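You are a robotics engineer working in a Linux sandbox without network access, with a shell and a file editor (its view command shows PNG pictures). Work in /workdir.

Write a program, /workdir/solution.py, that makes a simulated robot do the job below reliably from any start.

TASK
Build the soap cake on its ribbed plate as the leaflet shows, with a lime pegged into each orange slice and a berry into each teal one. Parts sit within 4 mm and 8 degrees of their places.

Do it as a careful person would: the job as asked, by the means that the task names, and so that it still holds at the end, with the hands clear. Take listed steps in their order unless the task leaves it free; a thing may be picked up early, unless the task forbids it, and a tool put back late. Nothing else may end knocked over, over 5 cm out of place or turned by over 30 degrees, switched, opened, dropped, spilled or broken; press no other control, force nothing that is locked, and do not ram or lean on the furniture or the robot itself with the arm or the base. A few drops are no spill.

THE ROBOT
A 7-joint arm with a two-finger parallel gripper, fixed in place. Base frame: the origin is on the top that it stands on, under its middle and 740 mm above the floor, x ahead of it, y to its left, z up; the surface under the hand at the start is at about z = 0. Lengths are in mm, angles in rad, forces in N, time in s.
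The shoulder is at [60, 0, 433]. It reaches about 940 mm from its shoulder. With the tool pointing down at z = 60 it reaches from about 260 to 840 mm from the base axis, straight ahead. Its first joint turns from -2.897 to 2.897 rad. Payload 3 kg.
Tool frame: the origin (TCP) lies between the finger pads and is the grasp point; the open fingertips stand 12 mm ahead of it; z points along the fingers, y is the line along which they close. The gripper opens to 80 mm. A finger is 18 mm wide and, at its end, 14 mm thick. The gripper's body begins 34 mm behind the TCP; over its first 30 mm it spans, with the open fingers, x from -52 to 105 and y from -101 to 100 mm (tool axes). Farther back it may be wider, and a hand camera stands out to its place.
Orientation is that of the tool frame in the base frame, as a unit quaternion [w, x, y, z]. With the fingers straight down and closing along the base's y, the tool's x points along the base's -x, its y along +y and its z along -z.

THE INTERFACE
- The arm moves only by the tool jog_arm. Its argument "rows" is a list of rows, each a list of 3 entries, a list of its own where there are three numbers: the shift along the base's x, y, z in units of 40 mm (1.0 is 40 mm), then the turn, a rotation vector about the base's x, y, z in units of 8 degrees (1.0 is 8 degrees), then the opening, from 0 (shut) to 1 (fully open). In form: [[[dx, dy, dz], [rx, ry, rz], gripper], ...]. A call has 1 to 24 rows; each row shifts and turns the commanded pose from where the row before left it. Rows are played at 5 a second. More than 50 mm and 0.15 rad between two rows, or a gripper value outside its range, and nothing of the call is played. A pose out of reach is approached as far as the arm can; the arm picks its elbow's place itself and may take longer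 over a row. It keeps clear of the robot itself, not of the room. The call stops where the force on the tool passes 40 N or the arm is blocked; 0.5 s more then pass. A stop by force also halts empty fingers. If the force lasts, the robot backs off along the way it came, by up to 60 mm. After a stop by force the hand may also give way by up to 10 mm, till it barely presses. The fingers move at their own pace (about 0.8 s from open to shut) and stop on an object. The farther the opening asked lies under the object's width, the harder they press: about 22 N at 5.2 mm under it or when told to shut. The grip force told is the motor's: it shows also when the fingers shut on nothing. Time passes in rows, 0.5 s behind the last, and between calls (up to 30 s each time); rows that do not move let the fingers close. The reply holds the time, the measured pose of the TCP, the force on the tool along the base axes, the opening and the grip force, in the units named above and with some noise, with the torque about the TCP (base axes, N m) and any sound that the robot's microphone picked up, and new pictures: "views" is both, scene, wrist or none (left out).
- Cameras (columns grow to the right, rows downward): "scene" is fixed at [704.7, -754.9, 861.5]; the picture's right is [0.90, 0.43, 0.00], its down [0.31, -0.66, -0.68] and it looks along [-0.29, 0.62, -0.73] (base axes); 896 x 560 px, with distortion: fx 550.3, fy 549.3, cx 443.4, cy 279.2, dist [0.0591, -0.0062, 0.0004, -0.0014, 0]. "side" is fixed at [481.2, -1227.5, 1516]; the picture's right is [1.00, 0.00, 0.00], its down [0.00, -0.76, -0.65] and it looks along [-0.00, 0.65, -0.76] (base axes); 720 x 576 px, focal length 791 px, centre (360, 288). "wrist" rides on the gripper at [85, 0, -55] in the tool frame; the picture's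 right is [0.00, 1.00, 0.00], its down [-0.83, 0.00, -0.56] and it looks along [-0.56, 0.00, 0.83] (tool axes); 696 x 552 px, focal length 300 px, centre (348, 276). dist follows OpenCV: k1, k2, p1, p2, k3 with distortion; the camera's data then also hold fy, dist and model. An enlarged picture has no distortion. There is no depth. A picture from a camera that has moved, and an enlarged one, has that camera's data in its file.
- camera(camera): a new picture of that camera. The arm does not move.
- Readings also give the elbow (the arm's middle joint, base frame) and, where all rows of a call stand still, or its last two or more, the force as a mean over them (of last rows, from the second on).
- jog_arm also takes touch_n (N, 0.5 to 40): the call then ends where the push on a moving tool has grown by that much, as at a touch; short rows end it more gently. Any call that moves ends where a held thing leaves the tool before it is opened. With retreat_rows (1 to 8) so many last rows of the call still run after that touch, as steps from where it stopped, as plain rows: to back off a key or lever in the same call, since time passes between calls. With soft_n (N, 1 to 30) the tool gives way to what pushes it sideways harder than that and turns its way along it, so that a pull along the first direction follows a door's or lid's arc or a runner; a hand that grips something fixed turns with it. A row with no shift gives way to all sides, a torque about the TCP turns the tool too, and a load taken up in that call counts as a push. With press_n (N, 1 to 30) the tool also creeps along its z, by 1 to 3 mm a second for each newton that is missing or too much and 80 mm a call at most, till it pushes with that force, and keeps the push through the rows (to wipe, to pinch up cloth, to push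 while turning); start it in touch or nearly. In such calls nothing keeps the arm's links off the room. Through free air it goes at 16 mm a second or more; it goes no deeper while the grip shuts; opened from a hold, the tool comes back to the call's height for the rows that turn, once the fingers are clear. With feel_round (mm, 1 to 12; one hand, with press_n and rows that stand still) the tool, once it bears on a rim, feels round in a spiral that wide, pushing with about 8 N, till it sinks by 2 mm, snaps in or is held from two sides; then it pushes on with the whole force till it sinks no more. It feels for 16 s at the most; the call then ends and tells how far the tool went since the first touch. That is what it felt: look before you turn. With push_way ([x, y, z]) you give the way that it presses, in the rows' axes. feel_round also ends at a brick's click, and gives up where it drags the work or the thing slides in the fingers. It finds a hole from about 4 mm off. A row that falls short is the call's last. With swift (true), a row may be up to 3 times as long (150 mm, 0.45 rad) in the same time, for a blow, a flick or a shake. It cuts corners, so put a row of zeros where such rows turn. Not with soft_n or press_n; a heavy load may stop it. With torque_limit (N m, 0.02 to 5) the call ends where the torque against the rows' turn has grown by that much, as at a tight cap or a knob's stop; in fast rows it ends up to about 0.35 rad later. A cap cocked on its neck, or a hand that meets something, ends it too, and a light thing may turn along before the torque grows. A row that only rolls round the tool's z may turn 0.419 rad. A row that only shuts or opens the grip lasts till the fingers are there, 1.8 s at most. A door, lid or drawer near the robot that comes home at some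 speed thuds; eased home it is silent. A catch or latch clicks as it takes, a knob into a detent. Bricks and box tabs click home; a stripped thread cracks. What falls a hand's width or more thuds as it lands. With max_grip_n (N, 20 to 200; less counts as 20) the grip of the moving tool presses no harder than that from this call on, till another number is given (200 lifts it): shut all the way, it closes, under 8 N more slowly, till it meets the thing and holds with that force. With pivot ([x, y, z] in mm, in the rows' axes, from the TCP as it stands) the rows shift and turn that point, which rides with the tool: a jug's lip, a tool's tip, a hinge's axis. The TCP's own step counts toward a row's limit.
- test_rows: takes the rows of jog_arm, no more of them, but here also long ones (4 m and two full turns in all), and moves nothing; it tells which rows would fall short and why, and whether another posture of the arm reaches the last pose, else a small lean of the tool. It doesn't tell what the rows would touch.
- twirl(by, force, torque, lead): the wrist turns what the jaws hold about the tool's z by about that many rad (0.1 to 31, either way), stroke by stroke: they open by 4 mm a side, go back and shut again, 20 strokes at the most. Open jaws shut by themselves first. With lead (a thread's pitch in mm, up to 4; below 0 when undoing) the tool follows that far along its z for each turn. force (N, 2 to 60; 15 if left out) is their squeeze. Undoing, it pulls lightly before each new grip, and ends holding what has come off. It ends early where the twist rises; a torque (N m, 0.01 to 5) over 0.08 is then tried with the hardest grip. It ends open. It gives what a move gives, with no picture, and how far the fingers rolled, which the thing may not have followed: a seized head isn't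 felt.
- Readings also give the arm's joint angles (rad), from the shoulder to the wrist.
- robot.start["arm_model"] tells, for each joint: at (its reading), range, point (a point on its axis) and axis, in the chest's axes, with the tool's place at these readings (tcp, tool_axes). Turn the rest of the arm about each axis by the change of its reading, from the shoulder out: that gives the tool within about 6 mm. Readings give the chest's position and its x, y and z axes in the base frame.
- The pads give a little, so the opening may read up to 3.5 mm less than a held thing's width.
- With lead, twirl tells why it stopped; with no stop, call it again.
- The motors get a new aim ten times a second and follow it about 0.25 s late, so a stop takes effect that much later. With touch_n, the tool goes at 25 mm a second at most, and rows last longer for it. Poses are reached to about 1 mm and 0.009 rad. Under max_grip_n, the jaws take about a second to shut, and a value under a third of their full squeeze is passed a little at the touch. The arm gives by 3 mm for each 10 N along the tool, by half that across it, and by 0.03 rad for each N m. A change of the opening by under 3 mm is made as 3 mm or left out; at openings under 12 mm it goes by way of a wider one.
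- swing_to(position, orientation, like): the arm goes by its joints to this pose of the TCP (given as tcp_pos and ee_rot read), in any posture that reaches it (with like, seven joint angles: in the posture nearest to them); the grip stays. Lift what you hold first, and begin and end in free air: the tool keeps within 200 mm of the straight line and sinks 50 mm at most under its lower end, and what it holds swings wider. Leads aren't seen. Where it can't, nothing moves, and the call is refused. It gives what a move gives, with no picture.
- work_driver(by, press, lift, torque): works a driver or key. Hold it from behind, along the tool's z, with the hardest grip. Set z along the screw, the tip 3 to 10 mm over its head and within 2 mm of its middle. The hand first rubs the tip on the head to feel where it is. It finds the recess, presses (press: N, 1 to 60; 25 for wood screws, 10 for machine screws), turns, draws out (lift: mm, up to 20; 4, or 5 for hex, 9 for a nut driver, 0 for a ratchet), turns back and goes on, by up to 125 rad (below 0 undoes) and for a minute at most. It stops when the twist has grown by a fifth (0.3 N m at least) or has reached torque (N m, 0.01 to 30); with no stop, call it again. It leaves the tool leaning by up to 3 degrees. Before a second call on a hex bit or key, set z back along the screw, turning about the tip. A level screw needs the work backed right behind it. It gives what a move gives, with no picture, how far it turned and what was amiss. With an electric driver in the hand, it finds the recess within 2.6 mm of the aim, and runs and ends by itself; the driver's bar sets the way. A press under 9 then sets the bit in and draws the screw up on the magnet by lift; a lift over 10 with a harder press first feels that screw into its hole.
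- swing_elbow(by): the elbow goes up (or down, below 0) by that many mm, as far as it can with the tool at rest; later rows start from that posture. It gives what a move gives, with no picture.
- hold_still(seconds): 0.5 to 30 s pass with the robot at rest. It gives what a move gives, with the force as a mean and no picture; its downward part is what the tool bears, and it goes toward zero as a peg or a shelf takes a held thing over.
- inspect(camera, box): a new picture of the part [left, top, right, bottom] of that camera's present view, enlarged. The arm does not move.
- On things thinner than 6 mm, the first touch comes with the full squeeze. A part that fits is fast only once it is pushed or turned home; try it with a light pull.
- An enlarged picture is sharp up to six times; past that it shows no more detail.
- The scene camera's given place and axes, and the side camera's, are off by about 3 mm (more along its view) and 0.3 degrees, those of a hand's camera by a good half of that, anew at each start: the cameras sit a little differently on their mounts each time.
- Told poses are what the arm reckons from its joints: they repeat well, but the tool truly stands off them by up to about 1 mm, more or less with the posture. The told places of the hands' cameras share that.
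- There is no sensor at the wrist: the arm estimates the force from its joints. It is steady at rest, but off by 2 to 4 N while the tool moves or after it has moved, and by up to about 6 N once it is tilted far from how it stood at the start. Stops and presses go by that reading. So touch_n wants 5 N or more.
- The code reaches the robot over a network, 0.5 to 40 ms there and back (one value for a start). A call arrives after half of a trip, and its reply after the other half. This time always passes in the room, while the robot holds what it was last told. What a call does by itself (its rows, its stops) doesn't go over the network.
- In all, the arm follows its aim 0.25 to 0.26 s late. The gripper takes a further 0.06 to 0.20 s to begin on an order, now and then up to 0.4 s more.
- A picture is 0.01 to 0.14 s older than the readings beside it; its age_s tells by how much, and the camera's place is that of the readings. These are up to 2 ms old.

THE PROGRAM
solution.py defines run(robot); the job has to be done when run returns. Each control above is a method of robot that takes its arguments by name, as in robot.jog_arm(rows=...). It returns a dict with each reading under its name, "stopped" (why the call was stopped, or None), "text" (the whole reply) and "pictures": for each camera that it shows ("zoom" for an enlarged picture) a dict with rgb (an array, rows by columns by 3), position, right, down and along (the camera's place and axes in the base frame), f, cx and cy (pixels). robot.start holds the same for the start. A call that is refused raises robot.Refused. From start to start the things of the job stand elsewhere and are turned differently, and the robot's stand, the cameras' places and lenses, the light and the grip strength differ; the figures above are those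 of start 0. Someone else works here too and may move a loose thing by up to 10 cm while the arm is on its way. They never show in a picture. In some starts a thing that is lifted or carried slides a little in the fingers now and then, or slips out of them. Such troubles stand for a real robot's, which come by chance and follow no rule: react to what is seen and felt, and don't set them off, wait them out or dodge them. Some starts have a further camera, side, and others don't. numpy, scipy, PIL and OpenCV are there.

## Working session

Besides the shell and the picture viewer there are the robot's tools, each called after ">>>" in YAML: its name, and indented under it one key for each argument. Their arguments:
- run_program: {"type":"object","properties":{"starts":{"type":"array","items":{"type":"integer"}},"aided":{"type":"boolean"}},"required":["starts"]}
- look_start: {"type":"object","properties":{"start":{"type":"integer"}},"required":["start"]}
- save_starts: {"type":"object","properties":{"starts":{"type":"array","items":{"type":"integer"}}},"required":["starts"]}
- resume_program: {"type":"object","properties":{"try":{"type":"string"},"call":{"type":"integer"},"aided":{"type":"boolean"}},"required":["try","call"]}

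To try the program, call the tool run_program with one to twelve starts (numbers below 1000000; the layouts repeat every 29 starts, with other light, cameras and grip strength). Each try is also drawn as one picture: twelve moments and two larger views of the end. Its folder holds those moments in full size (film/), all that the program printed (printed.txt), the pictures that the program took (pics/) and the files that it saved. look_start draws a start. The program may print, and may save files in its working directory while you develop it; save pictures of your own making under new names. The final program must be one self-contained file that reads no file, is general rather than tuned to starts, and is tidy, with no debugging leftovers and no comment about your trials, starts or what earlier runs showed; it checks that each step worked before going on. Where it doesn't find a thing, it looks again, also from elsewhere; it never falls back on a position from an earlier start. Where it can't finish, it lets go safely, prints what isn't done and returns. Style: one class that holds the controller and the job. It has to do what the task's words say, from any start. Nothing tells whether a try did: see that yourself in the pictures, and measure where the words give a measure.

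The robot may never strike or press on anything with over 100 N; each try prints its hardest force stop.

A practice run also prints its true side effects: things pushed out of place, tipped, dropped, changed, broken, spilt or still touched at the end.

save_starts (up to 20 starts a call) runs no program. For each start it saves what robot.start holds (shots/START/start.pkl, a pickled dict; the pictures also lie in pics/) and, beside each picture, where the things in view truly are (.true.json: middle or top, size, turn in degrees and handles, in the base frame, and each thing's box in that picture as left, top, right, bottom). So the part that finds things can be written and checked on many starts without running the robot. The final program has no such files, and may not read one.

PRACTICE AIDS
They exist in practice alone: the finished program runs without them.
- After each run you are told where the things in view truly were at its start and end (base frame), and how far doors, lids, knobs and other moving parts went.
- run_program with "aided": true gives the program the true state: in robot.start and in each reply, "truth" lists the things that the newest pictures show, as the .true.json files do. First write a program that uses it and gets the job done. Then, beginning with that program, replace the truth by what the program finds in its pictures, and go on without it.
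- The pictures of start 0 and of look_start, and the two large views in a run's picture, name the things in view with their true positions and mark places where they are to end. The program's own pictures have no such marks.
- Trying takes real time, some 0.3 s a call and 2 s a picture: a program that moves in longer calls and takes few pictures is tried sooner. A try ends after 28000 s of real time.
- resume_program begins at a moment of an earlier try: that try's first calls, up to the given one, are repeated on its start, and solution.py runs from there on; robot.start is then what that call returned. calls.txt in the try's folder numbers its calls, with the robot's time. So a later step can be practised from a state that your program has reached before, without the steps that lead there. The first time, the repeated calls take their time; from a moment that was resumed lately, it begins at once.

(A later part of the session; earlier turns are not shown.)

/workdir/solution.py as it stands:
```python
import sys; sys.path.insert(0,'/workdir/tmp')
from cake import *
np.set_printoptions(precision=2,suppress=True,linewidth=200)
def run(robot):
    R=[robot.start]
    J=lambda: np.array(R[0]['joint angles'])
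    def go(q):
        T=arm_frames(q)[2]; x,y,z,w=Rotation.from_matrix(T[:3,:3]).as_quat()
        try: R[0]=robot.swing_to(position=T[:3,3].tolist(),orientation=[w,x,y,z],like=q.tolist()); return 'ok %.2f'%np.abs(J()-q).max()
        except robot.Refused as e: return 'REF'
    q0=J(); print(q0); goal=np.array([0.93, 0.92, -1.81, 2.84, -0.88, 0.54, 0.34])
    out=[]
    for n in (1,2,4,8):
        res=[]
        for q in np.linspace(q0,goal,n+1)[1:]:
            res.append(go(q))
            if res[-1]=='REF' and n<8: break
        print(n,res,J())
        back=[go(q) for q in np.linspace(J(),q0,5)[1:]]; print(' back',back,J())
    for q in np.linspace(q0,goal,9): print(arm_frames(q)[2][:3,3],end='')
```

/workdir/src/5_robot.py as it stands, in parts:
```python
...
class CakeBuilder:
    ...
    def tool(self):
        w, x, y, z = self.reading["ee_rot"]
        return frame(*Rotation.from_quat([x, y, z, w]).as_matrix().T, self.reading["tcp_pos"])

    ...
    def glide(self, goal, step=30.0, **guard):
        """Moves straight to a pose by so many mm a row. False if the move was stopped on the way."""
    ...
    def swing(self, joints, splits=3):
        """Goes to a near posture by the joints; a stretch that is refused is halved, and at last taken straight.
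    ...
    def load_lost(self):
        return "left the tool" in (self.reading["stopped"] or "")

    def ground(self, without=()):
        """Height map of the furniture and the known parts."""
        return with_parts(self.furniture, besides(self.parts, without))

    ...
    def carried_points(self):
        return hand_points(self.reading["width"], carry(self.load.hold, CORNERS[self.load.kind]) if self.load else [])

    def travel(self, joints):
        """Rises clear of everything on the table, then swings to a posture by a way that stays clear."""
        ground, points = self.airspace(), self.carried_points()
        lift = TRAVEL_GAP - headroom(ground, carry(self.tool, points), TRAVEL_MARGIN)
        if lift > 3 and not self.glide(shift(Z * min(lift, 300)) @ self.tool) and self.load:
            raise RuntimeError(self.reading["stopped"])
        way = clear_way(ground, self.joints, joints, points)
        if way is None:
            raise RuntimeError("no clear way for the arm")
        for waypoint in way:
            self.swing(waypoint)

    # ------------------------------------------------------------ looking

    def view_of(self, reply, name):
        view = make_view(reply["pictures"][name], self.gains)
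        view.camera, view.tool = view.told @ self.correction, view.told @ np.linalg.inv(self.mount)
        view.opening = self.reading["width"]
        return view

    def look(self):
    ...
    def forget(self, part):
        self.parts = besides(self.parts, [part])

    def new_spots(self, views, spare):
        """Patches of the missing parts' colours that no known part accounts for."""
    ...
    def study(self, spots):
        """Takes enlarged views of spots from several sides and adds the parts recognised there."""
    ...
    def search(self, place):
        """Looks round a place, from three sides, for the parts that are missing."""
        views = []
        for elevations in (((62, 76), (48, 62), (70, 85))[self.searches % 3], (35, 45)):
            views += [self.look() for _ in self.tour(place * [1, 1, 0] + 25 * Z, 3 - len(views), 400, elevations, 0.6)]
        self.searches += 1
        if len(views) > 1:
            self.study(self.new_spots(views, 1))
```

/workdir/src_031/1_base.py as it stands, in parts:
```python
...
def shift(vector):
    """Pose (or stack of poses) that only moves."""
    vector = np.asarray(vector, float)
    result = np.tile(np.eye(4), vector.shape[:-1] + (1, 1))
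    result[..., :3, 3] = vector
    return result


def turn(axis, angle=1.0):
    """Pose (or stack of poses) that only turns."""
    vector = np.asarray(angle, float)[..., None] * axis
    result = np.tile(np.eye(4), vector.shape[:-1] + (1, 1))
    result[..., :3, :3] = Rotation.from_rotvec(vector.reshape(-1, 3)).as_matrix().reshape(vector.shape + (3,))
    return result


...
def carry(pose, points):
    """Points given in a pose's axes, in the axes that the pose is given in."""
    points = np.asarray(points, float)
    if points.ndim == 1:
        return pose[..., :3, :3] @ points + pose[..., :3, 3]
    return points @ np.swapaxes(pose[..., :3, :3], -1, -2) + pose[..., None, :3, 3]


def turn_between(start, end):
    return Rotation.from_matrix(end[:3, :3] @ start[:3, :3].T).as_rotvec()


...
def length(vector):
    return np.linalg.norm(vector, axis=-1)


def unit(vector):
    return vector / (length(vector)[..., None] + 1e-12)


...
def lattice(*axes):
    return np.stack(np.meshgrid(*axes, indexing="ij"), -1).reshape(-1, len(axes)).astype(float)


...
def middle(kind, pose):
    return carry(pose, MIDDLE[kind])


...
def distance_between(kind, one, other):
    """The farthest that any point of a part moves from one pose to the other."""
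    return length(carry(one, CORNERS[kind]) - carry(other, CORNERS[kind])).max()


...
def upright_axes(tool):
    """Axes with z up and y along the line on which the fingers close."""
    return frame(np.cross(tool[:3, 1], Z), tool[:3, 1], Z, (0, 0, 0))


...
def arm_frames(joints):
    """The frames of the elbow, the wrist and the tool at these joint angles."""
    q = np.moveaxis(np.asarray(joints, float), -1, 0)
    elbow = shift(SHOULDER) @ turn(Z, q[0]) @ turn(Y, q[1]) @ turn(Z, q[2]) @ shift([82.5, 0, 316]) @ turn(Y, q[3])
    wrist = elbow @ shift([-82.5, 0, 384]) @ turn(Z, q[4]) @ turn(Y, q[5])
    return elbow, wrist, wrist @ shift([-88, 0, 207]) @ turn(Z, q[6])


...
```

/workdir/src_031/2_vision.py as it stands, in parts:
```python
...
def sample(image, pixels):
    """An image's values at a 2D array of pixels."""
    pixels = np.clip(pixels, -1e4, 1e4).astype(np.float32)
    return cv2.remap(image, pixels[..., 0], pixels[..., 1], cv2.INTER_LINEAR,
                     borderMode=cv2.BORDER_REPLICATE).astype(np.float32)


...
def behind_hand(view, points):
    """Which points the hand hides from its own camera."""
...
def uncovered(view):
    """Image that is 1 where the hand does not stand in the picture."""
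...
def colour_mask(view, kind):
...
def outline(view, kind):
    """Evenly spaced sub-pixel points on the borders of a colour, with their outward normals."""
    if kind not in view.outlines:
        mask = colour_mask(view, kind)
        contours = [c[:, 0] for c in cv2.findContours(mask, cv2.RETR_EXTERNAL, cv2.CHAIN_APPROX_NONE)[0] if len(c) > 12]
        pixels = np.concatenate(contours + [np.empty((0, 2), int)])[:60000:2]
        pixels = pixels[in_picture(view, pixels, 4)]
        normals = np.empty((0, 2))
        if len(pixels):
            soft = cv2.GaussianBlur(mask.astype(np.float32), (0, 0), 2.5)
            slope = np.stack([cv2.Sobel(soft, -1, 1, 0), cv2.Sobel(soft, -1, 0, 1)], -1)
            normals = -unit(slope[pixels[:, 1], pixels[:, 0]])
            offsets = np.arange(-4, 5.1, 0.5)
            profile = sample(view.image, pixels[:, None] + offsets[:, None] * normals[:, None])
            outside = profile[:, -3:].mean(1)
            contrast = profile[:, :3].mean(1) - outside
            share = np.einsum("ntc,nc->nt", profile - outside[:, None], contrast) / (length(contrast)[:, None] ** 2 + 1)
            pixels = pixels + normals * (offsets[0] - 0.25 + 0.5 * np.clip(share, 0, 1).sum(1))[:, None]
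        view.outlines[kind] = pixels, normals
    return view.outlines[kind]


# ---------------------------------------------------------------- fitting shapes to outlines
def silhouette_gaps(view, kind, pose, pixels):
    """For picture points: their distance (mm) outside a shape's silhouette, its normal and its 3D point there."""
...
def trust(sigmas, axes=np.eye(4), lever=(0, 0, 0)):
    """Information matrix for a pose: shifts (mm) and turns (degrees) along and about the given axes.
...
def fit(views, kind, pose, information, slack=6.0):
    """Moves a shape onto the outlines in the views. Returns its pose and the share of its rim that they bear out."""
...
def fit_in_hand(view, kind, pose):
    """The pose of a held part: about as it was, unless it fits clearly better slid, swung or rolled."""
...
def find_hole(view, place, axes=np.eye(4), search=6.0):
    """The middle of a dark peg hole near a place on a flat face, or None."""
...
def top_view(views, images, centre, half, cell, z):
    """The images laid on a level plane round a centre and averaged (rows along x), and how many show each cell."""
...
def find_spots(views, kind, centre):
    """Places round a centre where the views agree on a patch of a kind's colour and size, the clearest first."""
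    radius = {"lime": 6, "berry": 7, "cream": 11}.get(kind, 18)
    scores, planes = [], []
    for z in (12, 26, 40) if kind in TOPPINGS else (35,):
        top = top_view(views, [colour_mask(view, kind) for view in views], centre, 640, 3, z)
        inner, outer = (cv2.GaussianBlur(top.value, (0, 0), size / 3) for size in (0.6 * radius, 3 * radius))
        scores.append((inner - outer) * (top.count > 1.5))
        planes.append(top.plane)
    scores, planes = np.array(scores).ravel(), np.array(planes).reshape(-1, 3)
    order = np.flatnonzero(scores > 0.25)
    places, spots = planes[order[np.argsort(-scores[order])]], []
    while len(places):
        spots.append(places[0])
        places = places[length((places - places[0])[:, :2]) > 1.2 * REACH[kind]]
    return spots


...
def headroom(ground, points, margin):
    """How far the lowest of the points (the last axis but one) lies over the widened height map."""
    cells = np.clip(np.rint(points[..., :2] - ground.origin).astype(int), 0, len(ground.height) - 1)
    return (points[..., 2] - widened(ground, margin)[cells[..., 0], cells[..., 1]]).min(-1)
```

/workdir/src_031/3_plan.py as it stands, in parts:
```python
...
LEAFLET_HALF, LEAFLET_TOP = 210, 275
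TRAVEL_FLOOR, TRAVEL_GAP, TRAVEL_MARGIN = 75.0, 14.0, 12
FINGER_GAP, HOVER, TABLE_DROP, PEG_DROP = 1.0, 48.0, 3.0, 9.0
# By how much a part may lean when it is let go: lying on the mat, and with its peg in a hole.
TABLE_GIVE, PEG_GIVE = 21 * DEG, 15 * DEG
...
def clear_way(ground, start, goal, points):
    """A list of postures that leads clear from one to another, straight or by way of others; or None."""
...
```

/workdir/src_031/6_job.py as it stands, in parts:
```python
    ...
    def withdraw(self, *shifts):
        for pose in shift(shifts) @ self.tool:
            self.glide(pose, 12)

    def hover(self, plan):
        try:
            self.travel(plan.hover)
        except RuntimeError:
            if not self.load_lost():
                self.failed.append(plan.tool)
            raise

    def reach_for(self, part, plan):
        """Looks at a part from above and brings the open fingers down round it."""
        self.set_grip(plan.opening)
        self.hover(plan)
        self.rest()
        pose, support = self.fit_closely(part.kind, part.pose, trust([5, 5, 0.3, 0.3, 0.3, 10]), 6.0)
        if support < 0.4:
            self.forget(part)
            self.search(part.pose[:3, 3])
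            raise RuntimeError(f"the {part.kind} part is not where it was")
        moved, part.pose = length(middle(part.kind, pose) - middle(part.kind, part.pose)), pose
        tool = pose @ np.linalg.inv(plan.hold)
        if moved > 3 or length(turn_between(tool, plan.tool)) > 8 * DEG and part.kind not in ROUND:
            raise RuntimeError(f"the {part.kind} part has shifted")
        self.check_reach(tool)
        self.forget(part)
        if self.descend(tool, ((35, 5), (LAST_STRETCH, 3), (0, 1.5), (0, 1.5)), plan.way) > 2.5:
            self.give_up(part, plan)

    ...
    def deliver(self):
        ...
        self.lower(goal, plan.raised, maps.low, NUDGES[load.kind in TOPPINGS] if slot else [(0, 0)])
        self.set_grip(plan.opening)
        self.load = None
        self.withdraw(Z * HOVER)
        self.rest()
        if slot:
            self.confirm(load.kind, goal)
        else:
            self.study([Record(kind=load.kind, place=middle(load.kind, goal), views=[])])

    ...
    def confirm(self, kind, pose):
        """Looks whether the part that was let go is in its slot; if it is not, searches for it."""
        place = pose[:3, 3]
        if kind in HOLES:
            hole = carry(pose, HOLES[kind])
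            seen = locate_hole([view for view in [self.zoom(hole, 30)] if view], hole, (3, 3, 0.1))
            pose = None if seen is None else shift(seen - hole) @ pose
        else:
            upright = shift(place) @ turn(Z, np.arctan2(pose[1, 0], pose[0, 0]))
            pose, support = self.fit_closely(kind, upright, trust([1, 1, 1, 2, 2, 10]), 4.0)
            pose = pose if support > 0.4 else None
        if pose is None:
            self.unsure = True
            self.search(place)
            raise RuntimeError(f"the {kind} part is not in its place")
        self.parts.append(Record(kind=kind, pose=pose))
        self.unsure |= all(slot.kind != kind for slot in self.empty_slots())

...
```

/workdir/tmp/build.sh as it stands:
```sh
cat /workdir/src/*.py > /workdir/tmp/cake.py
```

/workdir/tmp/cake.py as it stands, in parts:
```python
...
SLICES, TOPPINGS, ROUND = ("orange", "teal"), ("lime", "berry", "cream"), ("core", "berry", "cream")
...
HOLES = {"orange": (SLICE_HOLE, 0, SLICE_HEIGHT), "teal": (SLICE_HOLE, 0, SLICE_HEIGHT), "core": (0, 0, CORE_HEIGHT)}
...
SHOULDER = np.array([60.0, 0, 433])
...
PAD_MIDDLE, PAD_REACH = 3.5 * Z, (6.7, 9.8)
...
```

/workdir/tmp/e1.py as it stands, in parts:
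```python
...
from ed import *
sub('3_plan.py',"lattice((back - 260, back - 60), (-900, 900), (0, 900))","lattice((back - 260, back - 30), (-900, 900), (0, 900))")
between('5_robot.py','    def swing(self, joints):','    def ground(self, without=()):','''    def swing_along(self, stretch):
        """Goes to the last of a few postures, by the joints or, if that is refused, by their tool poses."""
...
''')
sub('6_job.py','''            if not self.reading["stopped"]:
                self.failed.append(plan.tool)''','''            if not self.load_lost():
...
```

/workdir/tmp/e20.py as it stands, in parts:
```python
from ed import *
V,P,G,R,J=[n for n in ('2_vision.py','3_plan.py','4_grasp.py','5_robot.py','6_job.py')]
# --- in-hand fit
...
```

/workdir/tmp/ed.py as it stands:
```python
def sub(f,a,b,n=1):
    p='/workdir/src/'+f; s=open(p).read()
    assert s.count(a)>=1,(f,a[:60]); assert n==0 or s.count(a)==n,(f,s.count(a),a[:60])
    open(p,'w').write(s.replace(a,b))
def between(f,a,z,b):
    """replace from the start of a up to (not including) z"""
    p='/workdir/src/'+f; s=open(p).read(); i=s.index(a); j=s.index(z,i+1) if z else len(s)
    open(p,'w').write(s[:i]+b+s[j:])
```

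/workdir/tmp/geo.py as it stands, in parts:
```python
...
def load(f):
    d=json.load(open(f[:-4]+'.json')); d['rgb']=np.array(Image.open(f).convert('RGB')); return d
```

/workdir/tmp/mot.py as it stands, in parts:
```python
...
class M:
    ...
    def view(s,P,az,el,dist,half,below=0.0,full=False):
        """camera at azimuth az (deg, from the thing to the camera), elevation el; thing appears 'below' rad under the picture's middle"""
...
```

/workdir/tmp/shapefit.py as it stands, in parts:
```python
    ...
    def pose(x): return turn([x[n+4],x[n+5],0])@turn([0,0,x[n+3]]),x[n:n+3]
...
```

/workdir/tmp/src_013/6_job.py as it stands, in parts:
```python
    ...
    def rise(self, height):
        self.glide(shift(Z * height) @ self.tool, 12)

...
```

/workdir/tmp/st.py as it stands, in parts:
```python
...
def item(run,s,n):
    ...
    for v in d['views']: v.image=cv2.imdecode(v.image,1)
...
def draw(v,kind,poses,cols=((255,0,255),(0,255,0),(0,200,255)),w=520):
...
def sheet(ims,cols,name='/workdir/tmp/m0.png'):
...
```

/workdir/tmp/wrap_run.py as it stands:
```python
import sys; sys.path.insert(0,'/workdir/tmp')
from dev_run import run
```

```bash
cd /workdir; cat > /tmp/e2.py <<'E'
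import sys; sys.path.insert(0,'/workdir/tmp')
from ed import *
between('5_robot.py','    def travel(self, joints):','    # ------------------------------------------------------------ looking','''    def rise(self, airspace, points):
        """Lifts the hand clear of everything on the table: plumb or, where the arm cannot do that, aslant."""
        away = unit((self.tool[:3, 3] - SHOULDER) * [1, 1, 0])
        for slant, bearing in np.r_[[(0, 0)], lattice((0.3, 0.7, 1.5), (0, 0.8, -0.8, np.pi)), [(0, 0)] * 2]:
            lift = TRAVEL_GAP - headroom(airspace, carry(self.tool, points), TRAVEL_MARGIN)
            if lift < 3:
                return
            move = min(lift, 300) * (Z + slant * carry(turn(Z, bearing), away))
            tools = shift(np.linspace(0, 1, 30)[:, None] ** 2 * move) @ self.tool
            room = headroom(self.ground(), carry(tools, points), 2) if slant else [0]
            if min(room) >= min(room[0], FINGER_GAP) and not self.glide(tools[-1]) and self.load:
                raise RuntimeError(self.reading["stopped"])
        if lift > TRAVEL_GAP:
            raise RuntimeError("the hand cannot rise")

    def follow(self, way):
        """Swings through postures in short stretches, till the arm strays. From a bump it backs off and up."""
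        for first, last in zip([self.joints] + way, way):
            count = int(np.ceil(max((np.abs(last - first) / LONGEST_SWING).max(), 0.1)))
            for joints in np.linspace(first, last, count + 1)[1:]:
                start = self.joints
                on_course, reason = self.swing(joints), self.reading["stopped"]
                if reason and not self.load_lost() and self.swing(start):
                    self.withdraw(Z * HOVER)
                if reason:
                    raise RuntimeError(reason)
                if not on_course:
                    return

    def travel(self, joints):
        """Rises, then swings to a posture by a way that stays clear; where the arm strays, the way is planned anew."""
        airspace, points, goal = self.airspace(), self.carried_points(), arm_frames(joints)[2]
        for _ in range(4):
            self.rise(airspace, points)
            way = clear_way(airspace, self.joints, joints, points)
            if way is None:
                break
            self.follow(way)
            if length((self.tool - goal)[:3, 3]) < 10 and length(turn_between(self.tool, goal)) < 0.1:
                return
        raise RuntimeError("no clear way for the arm")

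''')
sub('3_plan.py','''TRAVEL_FLOOR, TRAVEL_GAP, TRAVEL_MARGIN = 75.0, 14.0, 12
''','''TRAVEL_FLOOR, TRAVEL_GAP, TRAVEL_MARGIN = 75.0, 14.0, 12
LONGEST_SWING = (1, 1, 1, 1, 1.3, 1.3, 2)
''')
sub('2_vision.py','''    for z in (12, 26, 40) if kind in TOPPINGS else (35,):
        top = top_view(views, [colour_mask(view, kind) for view in views], centre, 640, 3, z)
''','''    for z, half in ((12, 640), (26, 640), (40, 640), (73, 90), (95, 45)) if kind in TOPPINGS else ((35, 640),):
        top = top_view(views, [colour_mask(view, kind) for view in views], centre, half, 3, z)
''')
sub('2_vision.py','''        scores.append((inner - outer) * (top.count > 1.5))
        planes.append(top.plane)
    scores, planes = np.array(scores).ravel(), np.array(planes).reshape(-1, 3)
''','''        scores.append(((inner - outer) * (top.count > 1.5)).ravel())
        planes.append(top.plane.reshape(-1, 3))
    scores, planes = np.concatenate(scores), np.concatenate(planes)
''')
sub('2_vision.py','"""Places round a centre where the views agree on a patch of a kind\'s colour and size, the clearest first."""','"""Places on and round the cake where the views agree on a patch of a kind\'s colour and size, the clearest first."""')
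sub('5_robot.py','self.study(self.new_spots(views, 1))','self.study(self.new_spots(views, min(1 + self.searches // 3, 5)))')
sub('6_job.py','''        if pose is None:
            self.unsure = True
            self.search(place)
            raise RuntimeError(f"the {kind} part is not in its place")
''','''        if pose is None:
            self.unsure = True
            self.find_again(kind, place)
            raise RuntimeError(f"the {kind} part does not show in its place")
''')
sub('6_job.py','''        place = pose[:3, 3]
        if kind in HOLES:''','''        place = middle(kind, pose)
        if kind in HOLES:''')
sub('6_job.py','''            self.forget(part)
            self.search(part.pose[:3, 3])
            raise RuntimeError(f"the {part.kind} part is not where it was")''','''            self.failed.append(plan.tool)
            self.forget(part)
            self.search(part.pose[:3, 3])
            raise RuntimeError(f"the {part.kind} part does not show where it was")''')
s=open('/workdir/src/5_robot.py').read().rstrip('\n')
s+='''

    def find_again(self, kind, place):
        """Looks for a part from several sides where it ought to be and, if it is not there, all round."""
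        count = len(self.parts)
        self.study([Record(kind=kind, place=place, views=[])])
        if len(self.parts) == count:
            self.search(place)

'''
open('/workdir/src/5_robot.py','w').write(s)
sub('6_job.py','self.study([Record(kind=load.kind, place=middle(load.kind, goal), views=[])])','self.find_again(load.kind, middle(load.kind, goal))')
E
python /tmp/e2.py; sh tmp/build.sh; python tmp/lint.py; python tmp/lg.py 031 177 187 190 191 -m 32 | grep -v REFUSED | cut -c1-150
```

```text
unused ['__init__', 'run']
1802 lines
== 031_start177
 176 PICK orange [789.3 369.7 27.5] t14 h12 cost 3.8 w54/80 [800. 368. 42.] lean 27 cam 27 sl 2 -> [505. 127. 25.] t0 l41 2s #24 call 168
   210 fit check_load orange #27 d [0.3 0.1 2.2] r [0.5 3.5 0.1] sup 0.76
   210 ### Setback: the orange part slid in the fingers.
   219 descend [513. 127. 63.] lean 40 cam 40 sl 2 to -0.7 short 3.3 err [-0.2 0.1] 0.2deg F [ 0.4 -1.2 -1. ] STOP
   223 descend [513. 129. 63.] lean 44 cam 44 sl 2 to -0.7 short 2.9 err [-0.4 -0.4] 0.2deg F [-0.3 -0.2 -2. ] STOP
       (x8 more)
 302 PICK orange [602.3 182.4 29.3] t0 h135 cost 0.3 w53/67 [602. 182. 37.] lean 0 cam 0 sl 0 -> [505. 47. 25.] t0 l0 1s #44 call 276
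   347 hole measure_holes #49 [0.2 0.6 2.1]
 347 PICK orange [504.5 127.4 47.5] t0 h45 cost 0.1 w53/79 [505. 127. 55.] lean 0 cam 0 sl 0 -> [505. 127. 25.] t0 l0 1s #53 call 312
   366 fit check_load orange #55 d [0.8 0.7 0.3] r [-0.3 16.4 0. ] sup 0.64
   369 fit check_load orange #56 d [-0.2 0.1 -0.4] r [ -3.4 -15.8 0.7] sup 0.72
   369 ### Setback: the orange part slid in the fingers.
   375 fit check_load orange #57 d [ 0.7 -0.1 0. ] r [ 3. 16. -1.4] sup 0.66
   375 ### Setback: the orange part slid in the fingers.
   380 fit check_load orange #58 d [-0.5 0.1 -0.3] r [ -3.1 -15.6 1.1] sup 0.70
   380 ### Setback: the orange part slid in the fingers.
   413 rec orange [575.3 287.3 29.5] t0 h135 sup 0.97 n3 #60
 413 PICK orange [575.3 287.3 29.5] t0 h135 cost 0.0 w53/79 [575. 287. 37.] lean 0 cam 0 sl -0 -> [505. 127. 25.] t0 l0 1s #61 call 365
   443 descend [504. 126. 53.] lean 1 cam 1 sl -1 to -0.7 short 2.3 err [0.6 0.4] 0.4deg F [ 0.6 -0.3 -2.8] STOP
   447 descend [504. 128. 53.] lean 1 cam 1 sl -0 to -0.7 short 2.4 err [ 0.8 -0.4] 0.4deg F [ 1.1 1. -2.4] STOP
       (x1 more)
 586 PICK teal [709.5 85.4 28.7] t0 h133 cost 0.6 w54/80 [706. 96. 37.] lean 0 cam -0 sl 0 -> [620. 332. 9.] t0 l0 31s #88 call 497
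   645 rec teal [620.4 332.5 29.4] t0 h-180 sup 0.92 n3 #92
 816 PICK lime [ 474.5 -166.9 25.2] t0 h173 cost 2.9 w13/21 [ 475. -163. 43.] lean 40 cam 40 sl -0 -> [507. 46. 52.] t0 l40 2s #132 call 661
   842 hole measure_holes #136 None
 893 PICK berry [236.9 117.6 8.6] t91 h140 cost 3.9 w20/46 [244. 110. 16.] lean 31 cam 31 sl -0 -> [464. 28. 53.] t0 l60 2s #153 call 727
   916 SEARCH [227. 129. 9.] {'berry': 1}
   946 rec berry [296.1 160.6 10. ] t90 h-119 sup 0.83 n3 #155
   946 ### Setback: the fingers missed the berry part.
 946 PICK berry [296.1 160.6 10. ] t90 h-119 cost 4.3 w20/46 [303. 155. 17.] lean 22 cam 22 sl -0 -> [465. 145. 53.] t0 l68 1s #156 call 769
... 8 more; last:    1171 ### The cake is complete.
== 031_start187
   130 rec lime [251.2 25.2 40. ] t14 h0 sup 0.00 n3 #13
   130 survey 17 plate [465.2 86.2] corr [-0.2 1.5 -0.8] gains [1. 1. 1.1]
   130 SEARCH [505. 45. 0.] {'lime': 1}
   168 rec lime [438.7 -36.8 15.9] t100 h-98 sup 1.04 n3 #19
 168 PICK lime [438.7 -36.8 15.9] t100 h-98 cost 3.2 w46/52 [437. -39. 22.] lean 0 cam -0 sl -0 -> [625. 152. 21.] t100 l0 2s #20 call 158
   186 fit check_load lime #22 d [ 0.3 -0. -0.7] r [-0.1 -5.5 -0.1] sup 0.99
   216 rec lime [638.9 155.3 16. ] t100 h-142 sup 1.03 n3 #24
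 216 PICK orange [846.1 218.5 29.2] t0 h-49 cost 1.9 w53/79 [844. 216. 39.] lean 30 cam 30 sl 0 -> [426. 126. 25.] t0 l30 1s #25 call 194
   234 SEARCH [846. 219. 9.] {'orange': 1}
   263 rec orange [755.1 221.6 29.1] t0 h-54 sup 0.85 n3 #27
   263 ### Setback: the fingers missed the orange part.
 305 PICK orange [740.7 306.8 28.9] t0 h-63 cost 0.4 w53/67 [740. 307. 39.] lean 4 cam -4 sl -0 -> [425. 47. 25.] t0 l4 1s #33 call 257
   330 fit check_load orange #36 d [-3.8 -1.3 5.9] r [ 0.5 -2.2 -0.5] sup 0.62
   330 ### Setback: the orange part slid in the fingers.
 376 PICK orange [691.7 69.4 29.2] t0 h-81 cost 0.7 w54/80 [689. 58. 37.] lean 0 cam -0 sl 0 -> [426. 126. 25.] t0 l0 1s #44 call 317
   428 hole measure_holes #51 [-1.4 1.5 1.8]
 428 PICK orange [425. 48.2 47.3] t0 h-135 cost 0.0 w53/79 [425. 48. 55.] lean 0 cam 0 sl 0 -> [425. 47. 25.] t0 l0 1s #53 call 354
   434 fit reach_for orange #54 d [-1.1 1.8 0.3] r [ 0.3 0. -0.6] sup 0.89
 472 PICK teal [666.2 245.6 28.8] t0 h135 cost 0.5 w53/79 [666. 246. 37.] lean 4 cam 4 sl -0 -> [465. 142. 25.] t0 l4 1s #62 call 389
   510 descend [465. 29. 53.] lean 4 cam 4 sl 1 to 1.1 short 3.7 err [0.2 0.2] 0.1deg F [ 0.6 -0.4 -1.2] STOP
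 700 PICK lime [638.9 155.3 16. ] t100 h-142 cost 7.8 w46/72 [640. 156. 24.] lean 10 cam -10 sl 0 -> [507. 127. 53.] t10 l80 1s #106 call 558
   725 fit check_load lime #108 d [-1. -0.1 0.1] r [ 0.1 5.4 -0.1] sup 0.97
 805 PICK lime [250.9 26.2 24.9] t0 h-23 cost 1.3 w13/39 [251. 27. 42.] lean 20 cam 20 sl -0 -> [507. 44. 52.] t0 l20 4s #124 call 644
   837 ### Setback: the arm falls short of its way.
   851 hole measure_holes #129 None
 861 PICK lime [179.9 6.7 15.6] t0 h85 cost 2.9 w13/39 [187. 6. 33.] lean 45 cam 45 sl -0 way [23. -2.] -> [507. 44. 52.] t0 l45 3s #131 call 689
   867 test_rows would fall short: row 3 (row 3: the arm would meet the robot's body; short by 31.0 mm and 0.0 rad; no clear posture reaches the last 
   867 ### Setback: the arm cannot go straight down here.
 867 PICK lime [180.6 6.2 15.6] t0 h85 cost 4.1 w12/38 [192. 5. 33.] lean 22 cam -22 sl -0 -> [507. 44. 52.] t0 l22 3s #133 call 694
   880 test_rows would fall short: row 1, 2, 3 (row 1: the arm would meet the robot's body; short by 25.0 mm and 0.0 rad; another posture of the arm r
... 6 more; last:    1134 ### The cake is complete.
== 031_start190
 154 PICK orange [750.3 152.8 29.3] t0 h127 cost 0.3 w53/67 [751. 153. 40.] lean 4 cam 4 sl -0 -> [505. 126. 25.] t0 l4 1s #24 call 156
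   184 descend [504. 126. 56.] lean 4 cam 4 sl 0 to -0.7 short 1.6 err [ 0.7 -0.2] 0.3deg F [ 3.2 0.2 -4.6] STOP
 269 PICK teal [706. 466.8 25.1] t11 h-30 cost 3.3 w53/79 [708. 468. 48.] lean 23 cam 23 sl -2 -> [465. 143. 25.] t0 l34 1s #43 call 244
   321 rec teal [ 374.4 -257.6 29.3] t0 h45 sup 0.82 n3 #47
 321 PICK teal [666.4 245.8 29.2] t0 h135 cost 0.5 w53/79 [666. 246. 37.] lean 0 cam 0 sl -0 -> [465. 143. 25.] t0 l0 1s #48 call 283
   359 descend [464. 31. 53.] lean 1 cam 1 sl -0 to -0.7 short 2.5 err [-0.3 0.1] 0.2deg F [ 1.7 -0.1 -0.4] STOP
   362 descend [465. 31. 53.] lean 1 cam 1 sl -0 to -0.7 short 3.0 err [-0.5 0.6] 0.2deg F [ 2. -1. 0.3] STOP
       (x1 more)
 640 PICK lime [193.6 -39.1 25.4] t0 h161 cost 4.9 w46/60 [192. -39. 33.] lean 23 cam -23 sl -0 -> [423. 128. 53.] t5 l17 15s #111 call 532
   687 fit check_load lime #114 d [2.1 1.3 1.9] r [ 6.3 8.6 -1. ] sup 0.89
   687 ### Setback: the lime part slid in the fingers.
   698 fit check_load lime #115 d [ 2. 0.3 -1.2] r [ 0.6 -10.5 -1.2] sup 0.96
   698 ### Setback: the lime part slid in the fingers.
   709 fit confirm lime #118 d [-0.1 0.3 -0.4] r [-0.8 -0.7 11.2] sup 0.79
 788 PICK berry [ 434.4 -193.9 25.9] t0 h-1 cost 0.5 w20/46 [ 434. -194. 35.] lean 0 cam 0 sl -0 -> [464. 145. 53.] t0 l0 6s #140 call 640
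   809 SEARCH [ 435. -195. 9.] {'berry': 1}
   842 rec berry [ 488.8 -110.1 19. ] t91 h24 sup 0.97 n3 #142
   842 ### Setback: the fingers missed the berry part.
 842 PICK berry [ 488.8 -110.1 19. ] t91 h24 cost 5.0 w21/31 [ 483. -115. 27.] lean 16 cam -16 sl 0 -> [636. 253. 11.] t65 l15 39s #143 call 675
   915 rec berry [620.3 243.1 18.7] t90 h86 sup 0.97 n3 #147
 915 PICK berry [620.3 243.1 18.7] t90 h86 cost 3.9 w20/46 [613. 236. 26.] lean 30 cam 30 sl -0 -> [464. 145. 53.] t0 l60 1s #148 call 713
   940 fit check_load berry #151 d [-0.1 0. 0.1] r [ 0. 0.3 -0. ] sup 0.40
   950 fit confirm berry #153 d [-0.5 -1. 0.3] r [ 0.7 0.2 -0.3] sup 0.59
 1049 PICK cream [ 240.9 -215.2 30.7] t0 h9 cost 0.5 w32/58 [ 241. -215. 34.] lean 0 cam -0 sl -0 -> [465. 86. 71.] t0 l0 1s #175 call 809
   1097 ### The cake is complete.
== 031_start191
       (x1 more)
 141 PICK lime [344.9 76.9 15.8] t93 h-173 cost 3.6 w32/40 [346. 77. 23.] lean 4 cam 4 sl 0 -> [220. 493. 17.] t93 l4 3s #19 call 160
   201 rec lime [205.6 488.5 15.1] t98 h36 sup 0.93 n3 #23
 201 PICK orange [488. 447.7 28.9] t0 h-172 cost 0.1 w53/79 [488. 448. 37.] lean 0 cam 0 sl -0 -> [269. 246. 25.] t0 l0 1s #24 call 196
   233 descend [269. 246. 53.] lean 1 cam 1 sl 0 to -0.7 short 3.6 err [ 0.1 -0.2] 0.3deg F [-1.3 -0.8 -0.6] STOP
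 241 PICK orange [389. 445.7 28.7] t0 h180 cost 0.6 w53/67 [389. 446. 46.] lean 0 cam 0 sl -0 -> [325. 190. 25.] t0 l0 2s #30 call 228
   270 descend [324. 190. 62.] lean 0 cam 0 sl -0 to -0.7 short 3.2 err [0.8 0. ] 0.1deg F [-1.6 -0.9 -0.1] STOP
       (x2 more)
 287 PICK orange [296.6 355.7 29. ] t0 h180 cost 0.6 w53/79 [296. 355. 37.] lean 11 cam 11 sl 0 -> [269. 134. 25.] t0 l11 1s #38 call 269
   290 fit reach_for orange #39 d [11.6 -0.3 0. ] r [ 0. 0. -5.1] sup 0.10
   290 SEARCH [296. 356. 9.] {'orange': 1}
   322 rec orange [367.7 329.1 29.4] t0 h-179 sup 0.95 n3 #40
   322 ### Setback: the orange part is not where it was.
 322 PICK orange [367.7 329.1 29.4] t0 h-179 cost 1.5 w53/61 [368. 328. 37.] lean 11 cam 11 sl 0 -> [269. 134. 25.] t0 l11 2s #41 call 295
   353 descend [269. 134. 53.] lean 12 cam 12 sl 0 to -0.7 short 2.8 err [0.4 1. ] 0.3deg F [-0.6 -1.2 -1.2] STOP
   356 descend [270. 133. 53.] lean 12 cam 12 sl 0 to -0.7 short 2.5 err [-0.3 1.3] 0.5deg F [-1.4 0.6 1. ] STOP
       (x1 more)
 369 PICK orange [167. 364.5 28.5] t0 h23 cost 2.4 w54/64 [178. 364. 36.] lean 11 cam 11 sl 0 -> [213. 190. 25.] t0 l11 2s #49 call 336
       (x8 more)
 789 PICK lime [ 284.6 -149.7 25.3] t0 h-83 cost 0.7 w13/39 [ 286. -150. 42.] lean 15 cam 15 sl -0 -> [269. 131. 52.] t0 l15 4s #118 call 663
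   816 hole measure_holes #122 None
 826 PICK lime [ 179.7 -117.5 25.1] t0 h-144 cost 2.0 w13/39 [ 181. -119. 41.] lean 27 cam 27 sl -0 way [ 41. -56.] -> [269. 131. 52.] t0 l28 2s #124 
   853 hole measure_holes #128 None
 1005 PICK berry [235.2 63.4 25. ] t0 h-1 cost 4.6 w20/28 [233. 63. 41.] lean 15 cam 15 sl -0 -> [228. 149. 53.] t0 l15 3s #157 call 819
   1018 test_rows would fall short: row 1, 2, 3 (row 1: the arm would meet the robot's body; short by 18.0 mm and 0.0 rad; no clear posture reaches th
   1018 ### Setback: the arm cannot go straight down here.
... 17 more; last:    1158 ### The cake is complete.
```

```bash
cd /workdir/tmp; python st.py 031 177#55 177#56 177#57 184#56 184#57 187#36
```

```text
(no output)
```

View /workdir/tmp/m0.png

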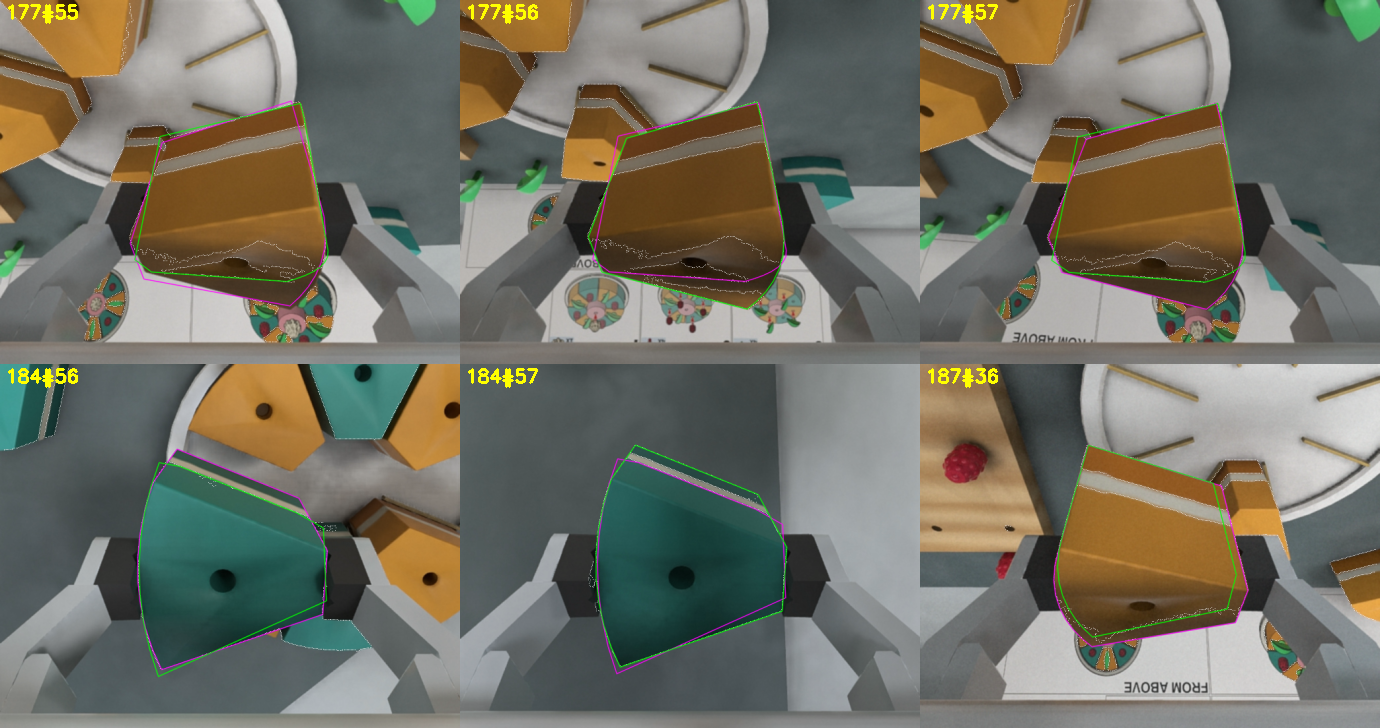

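```bash
cd /workdir/tmp; cat > q40.py <<'E'
from st import *
import random
def contrasts(view,kind):
    px,n=outline(view,kind)
    if not len(px): return px,n,np.zeros(0)
    off=np.array([-3.5,-3,-2.5,2.5,3,3.5])
    pr=sample(view.image,px[:,None]+off[:,None]*n[:,None]); a,b=pr[:,:3].mean(1),pr[:,3:].mean(1)
    return px,n,length(a-b)/(np.maximum(length(a),length(b))+20)
F=glob.glob('/workdir/runs/03[01]_*/dbg/*_hand.pkl')+glob.glob('/workdir/runs/029_*/dbg/*_hand.pkl')+glob.glob('/workdir/runs/031_*/dbg/*_confirm.pkl')+glob.glob('/workdir/runs/031_*/dbg/*_reach_for.pkl')
S={}
for f in F:
    run,s=f.split('/')[3].split('_start'); d=item(run,int(s),int(f.split('/')[-1][:3])); v=d.views[0]
    px,n,c=contrasts(v,d.kind)
    if not len(px): continue
    g,nn,P=silhouette_gaps(v,d.kind,d.after,px); free=~behind_hand(v,P)&(sample(uncovered(v),px[None])[0]>.5)
    S.setdefault(d.kind,[[],[]]); S[d.kind][0]+=list(c[(np.abs(g)<.7)&((n*nn).sum(1)>.6)&free]); S[d.kind][1]+=list(c[(g<-2)&free])
for k,(a,b) in S.items(): print(k,len(a),len(b),'rim',np.percentile(a,[1,3,10,25,50]),'inner',np.percentile(b or [0],[10,25,50,75]))
E
python q40.py
```

```text
teal 80081 65053 rim [0.16 0.19 0.24 0.3  0.42] inner [0.05 0.2  0.45 0.53]
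berry 54184 4318 rim [0.17 0.24 0.34 0.43 0.5 ] inner [0.15 0.27 0.39 0.51]
lime 93581 1581 rim [0.19 0.22 0.28 0.34 0.43] inner [0.11 0.17 0.24 0.4 ]
orange 90327 102735 rim [0.13 0.25 0.33 0.38 0.45] inner [0.06 0.2  0.35 0.42]
core 26795 765 rim [0.14 0.16 0.18 0.24 0.35] inner [0.04 0.14 0.23 0.32]
cream 14229 400 rim [0.08 0.11 0.14 0.22 0.35] inner [0.03 0.06 0.11 0.22]
```

```bash
cd /workdir; cat > /tmp/e3.py <<'E'
import sys; sys.path.insert(0,'/workdir/tmp')
from ed import *
sub('2_vision.py','''            pixels = pixels + normals * (offsets[0] - 0.25 + 0.5 * np.clip(share, 0, 1).sum(1))[:, None]
''','''            pixels = pixels + normals * (offsets[0] - 0.25 + 0.5 * np.clip(share, 0, 1).sum(1))[:, None]
            # Where a colour merely fades into a shadow, there is no edge.
            sharp = length(contrast) > 0.1 * (np.maximum(length(outside), length(outside + contrast)) + 20)
            pixels, normals = pixels[sharp], normals[sharp]
''')
E
python /tmp/e3.py; sh tmp/build.sh; cd tmp; cat > q41.py <<'E'
from st import *
import re
out=[]
for f in sorted(glob.glob('/workdir/runs/0[23][0-9]_*/log.txt')):
    run,s=f.split('/')[3].split('_start')
    if run<'026': continue
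    for l in open(f):
        m=re.search(r'fit check_load (orange|teal|core) #(\d+) d \[(.*?)\] r \[(.*?)\] sup (\S+)',l)
        if m and (length(np.array(m[3].split(),float))>2.5 or length(np.array(m[4].split(),float)[:2])>5): out.append((run,int(s),int(m[2])))
print(len(out))
res=[]
for run,s,n in out:
    try: d=item(run,s,n)
    except Exception: continue
    v=d.views[0]; k=d.kind; new=fit_in_hand(v,k,d.before)
    def hd(p):
        h=carry(p,HOLES[k]); q=find_hole(v,h,p,6.0); return -1 if q is None else length(q-h)
    sup=lambda p: fit([v],k,p,np.eye(6)*1e6,1.0)[1]
    axes, pads = upright_axes(v.tool), carry(v.tool, PAD_MIDDLE)
    firm=fit([v],k,d.before,trust([1,.4,.6,1,2,1],axes,pads-middle(k,d.before)),3.0)[0]
    print(run,s,n,k,'old %.1f new %.1f'%(distance_between(k,d.before,d.after),distance_between(k,d.before,new)),'sup firm/old/new %.2f %.2f %.2f'%(sup(firm),sup(d.after),sup(new)),'hole %.1f %.1f %.1f'%(hd(firm),hd(d.after),hd(new)))
E
python q41.py
```

```text
26
026 119 32 orange old 3.7 new 3.7 sup firm/old/new 0.64 0.64 0.64 hole 0.6 0.6 0.6
026 119 33 orange old 8.1 new 8.1 sup firm/old/new 0.56 0.66 0.67 hole 0.6 0.8 0.8
026 120 45 teal old 5.4 new 5.3 sup firm/old/new 0.69 0.69 0.69 hole 0.7 0.7 0.7
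026 122 60 teal old 4.9 new 4.7 sup firm/old/new 0.66 0.65 0.66 hole 0.7 0.7 0.7
029 153 51 teal old 12.3 new 1.2 sup firm/old/new 0.61 0.60 0.61 hole -1.0 -1.0 -1.0
029 153 52 teal old 12.5 new 12.7 sup firm/old/new 0.52 0.68 0.68 hole -1.0 0.7 0.4
029 166 27 orange old 3.4 new 3.4 sup firm/old/new 0.98 0.98 0.98 hole 0.1 0.1 0.1
029 168 47 orange old 5.7 new 11.7 sup firm/old/new 0.53 0.53 0.65 hole 0.8 0.8 0.7
029 168 48 orange old 11.2 new 11.2 sup firm/old/new 0.42 0.57 0.57 hole 0.6 1.4 1.4
029 168 49 orange old 4.0 new 4.1 sup firm/old/new 0.50 0.61 0.61 hole 1.3 0.5 0.5
029 173 43 core old 6.8 new 6.8 sup firm/old/new 0.69 0.84 0.84 hole 0.9 0.5 0.5
031 175 27 orange old 4.8 new 4.8 sup firm/old/new 0.54 0.64 0.64 hole 1.7 0.5 0.5
031 177 55 orange old 10.9 new 2.4 sup firm/old/new 0.57 0.61 0.57 hole -1.0 -1.0 -1.0
031 177 56 orange old 11.3 new 11.3 sup firm/old/new 0.63 0.71 0.71 hole -1.0 -1.0 -1.0
031 177 57 orange old 11.4 new 1.1 sup firm/old/new 0.61 0.62 0.61 hole 0.1 -1.0 0.1
031 177 58 orange old 11.2 new 0.7 sup firm/old/new 0.63 0.70 0.63 hole -1.0 -1.0 -1.0
031 180 60 teal old 7.1 new 6.9 sup firm/old/new 0.66 0.77 0.76 hole 0.5 1.4 1.5
031 180 261 orange old 17.3 new 0.2 sup firm/old/new 0.36 0.41 0.36 hole -1.0 -1.0 -1.0
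031 180 267 orange old 10.1 new 0.6 sup firm/old/new 0.47 0.55 0.47 hole -1.0 -1.0 -1.0
031 180 269 orange old 10.8 new 10.8 sup firm/old/new 0.38 0.48 0.48 hole -1.0 -1.0 -1.0
031 180 271 orange old 8.5 new 8.5 sup firm/old/new 0.50 0.66 0.66 hole -1.0 -1.0 -1.0
031 182 21 orange old 3.6 new 3.5 sup firm/old/new 0.67 0.67 0.67 hole 0.6 0.6 0.6
031 182 46 teal old 3.3 new 3.3 sup firm/old/new 0.82 0.81 0.82 hole 0.2 0.2 0.2
031 184 56 teal old 12.5 new 0.4 sup firm/old/new 0.53 0.58 0.53 hole 0.6 4.0 0.6
031 184 57 teal old 12.6 new 12.5 sup firm/old/new 0.60 0.79 0.79 hole 3.8 0.8 0.7
031 187 36 orange old 8.5 new 0.6 sup firm/old/new 0.55 0.46 0.55 hole 1.0 -1.0 1.0
```

```bash
cd /workdir/tmp; python - <<'E'
from st import *
ims=[]
for run,s,n in (('029',168,47),('029',168,48),('031',180,60)):
    d=item(run,s,n); v=d.views[0]; ims.append(draw(v,d.kind,[d.before,fit_in_hand(v,d.kind,d.before)],w=440))
sheet(ims,3)
E
python lg.py 029 168 -m 8 | cut -c1-140; cp wrap_run.py ../solution.py
```

```text
== 029_start168
   120 rec lime [254.8 -54. 47.8] t11 h46 sup 0.24 n3 #13
   120 survey 17 plate [501.2 121.1] corr [-0. -0.1 -1. ] gains [1. 1. 1.1]
   120 SEARCH [541. 81. 0.] {'lime': 1}
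   163 rec lime [236.5 -77.1 25.1] t0 h53 sup 1.07 n3 #19
 163 PICK lime [439.5 26.7 16.9] t95 h143 cost 2.8 w32/42 [440. 24. 26.] lean 2 cam 1 sl 1 -> [563. 301. 18.] t95 l2 6s #20 call 158
   214 rec lime [576.4 290.9 17. ] t93 h90 sup 1.04 n3 #24
 316 PICK core [855.9 316.6 38. ] t0 h0 cost 3.6 w54/80 [852. 315. 66.] lean 38 cam 38 sl 0 -> [ 361. -274. 9.] t0 l38 2s #40 call 273
   375 rec core [ 361.2 -274.1 37.7] t0 h4 sup 1.01 n3 #44
... 35 more; last:    1228 ### The cake is complete.
```

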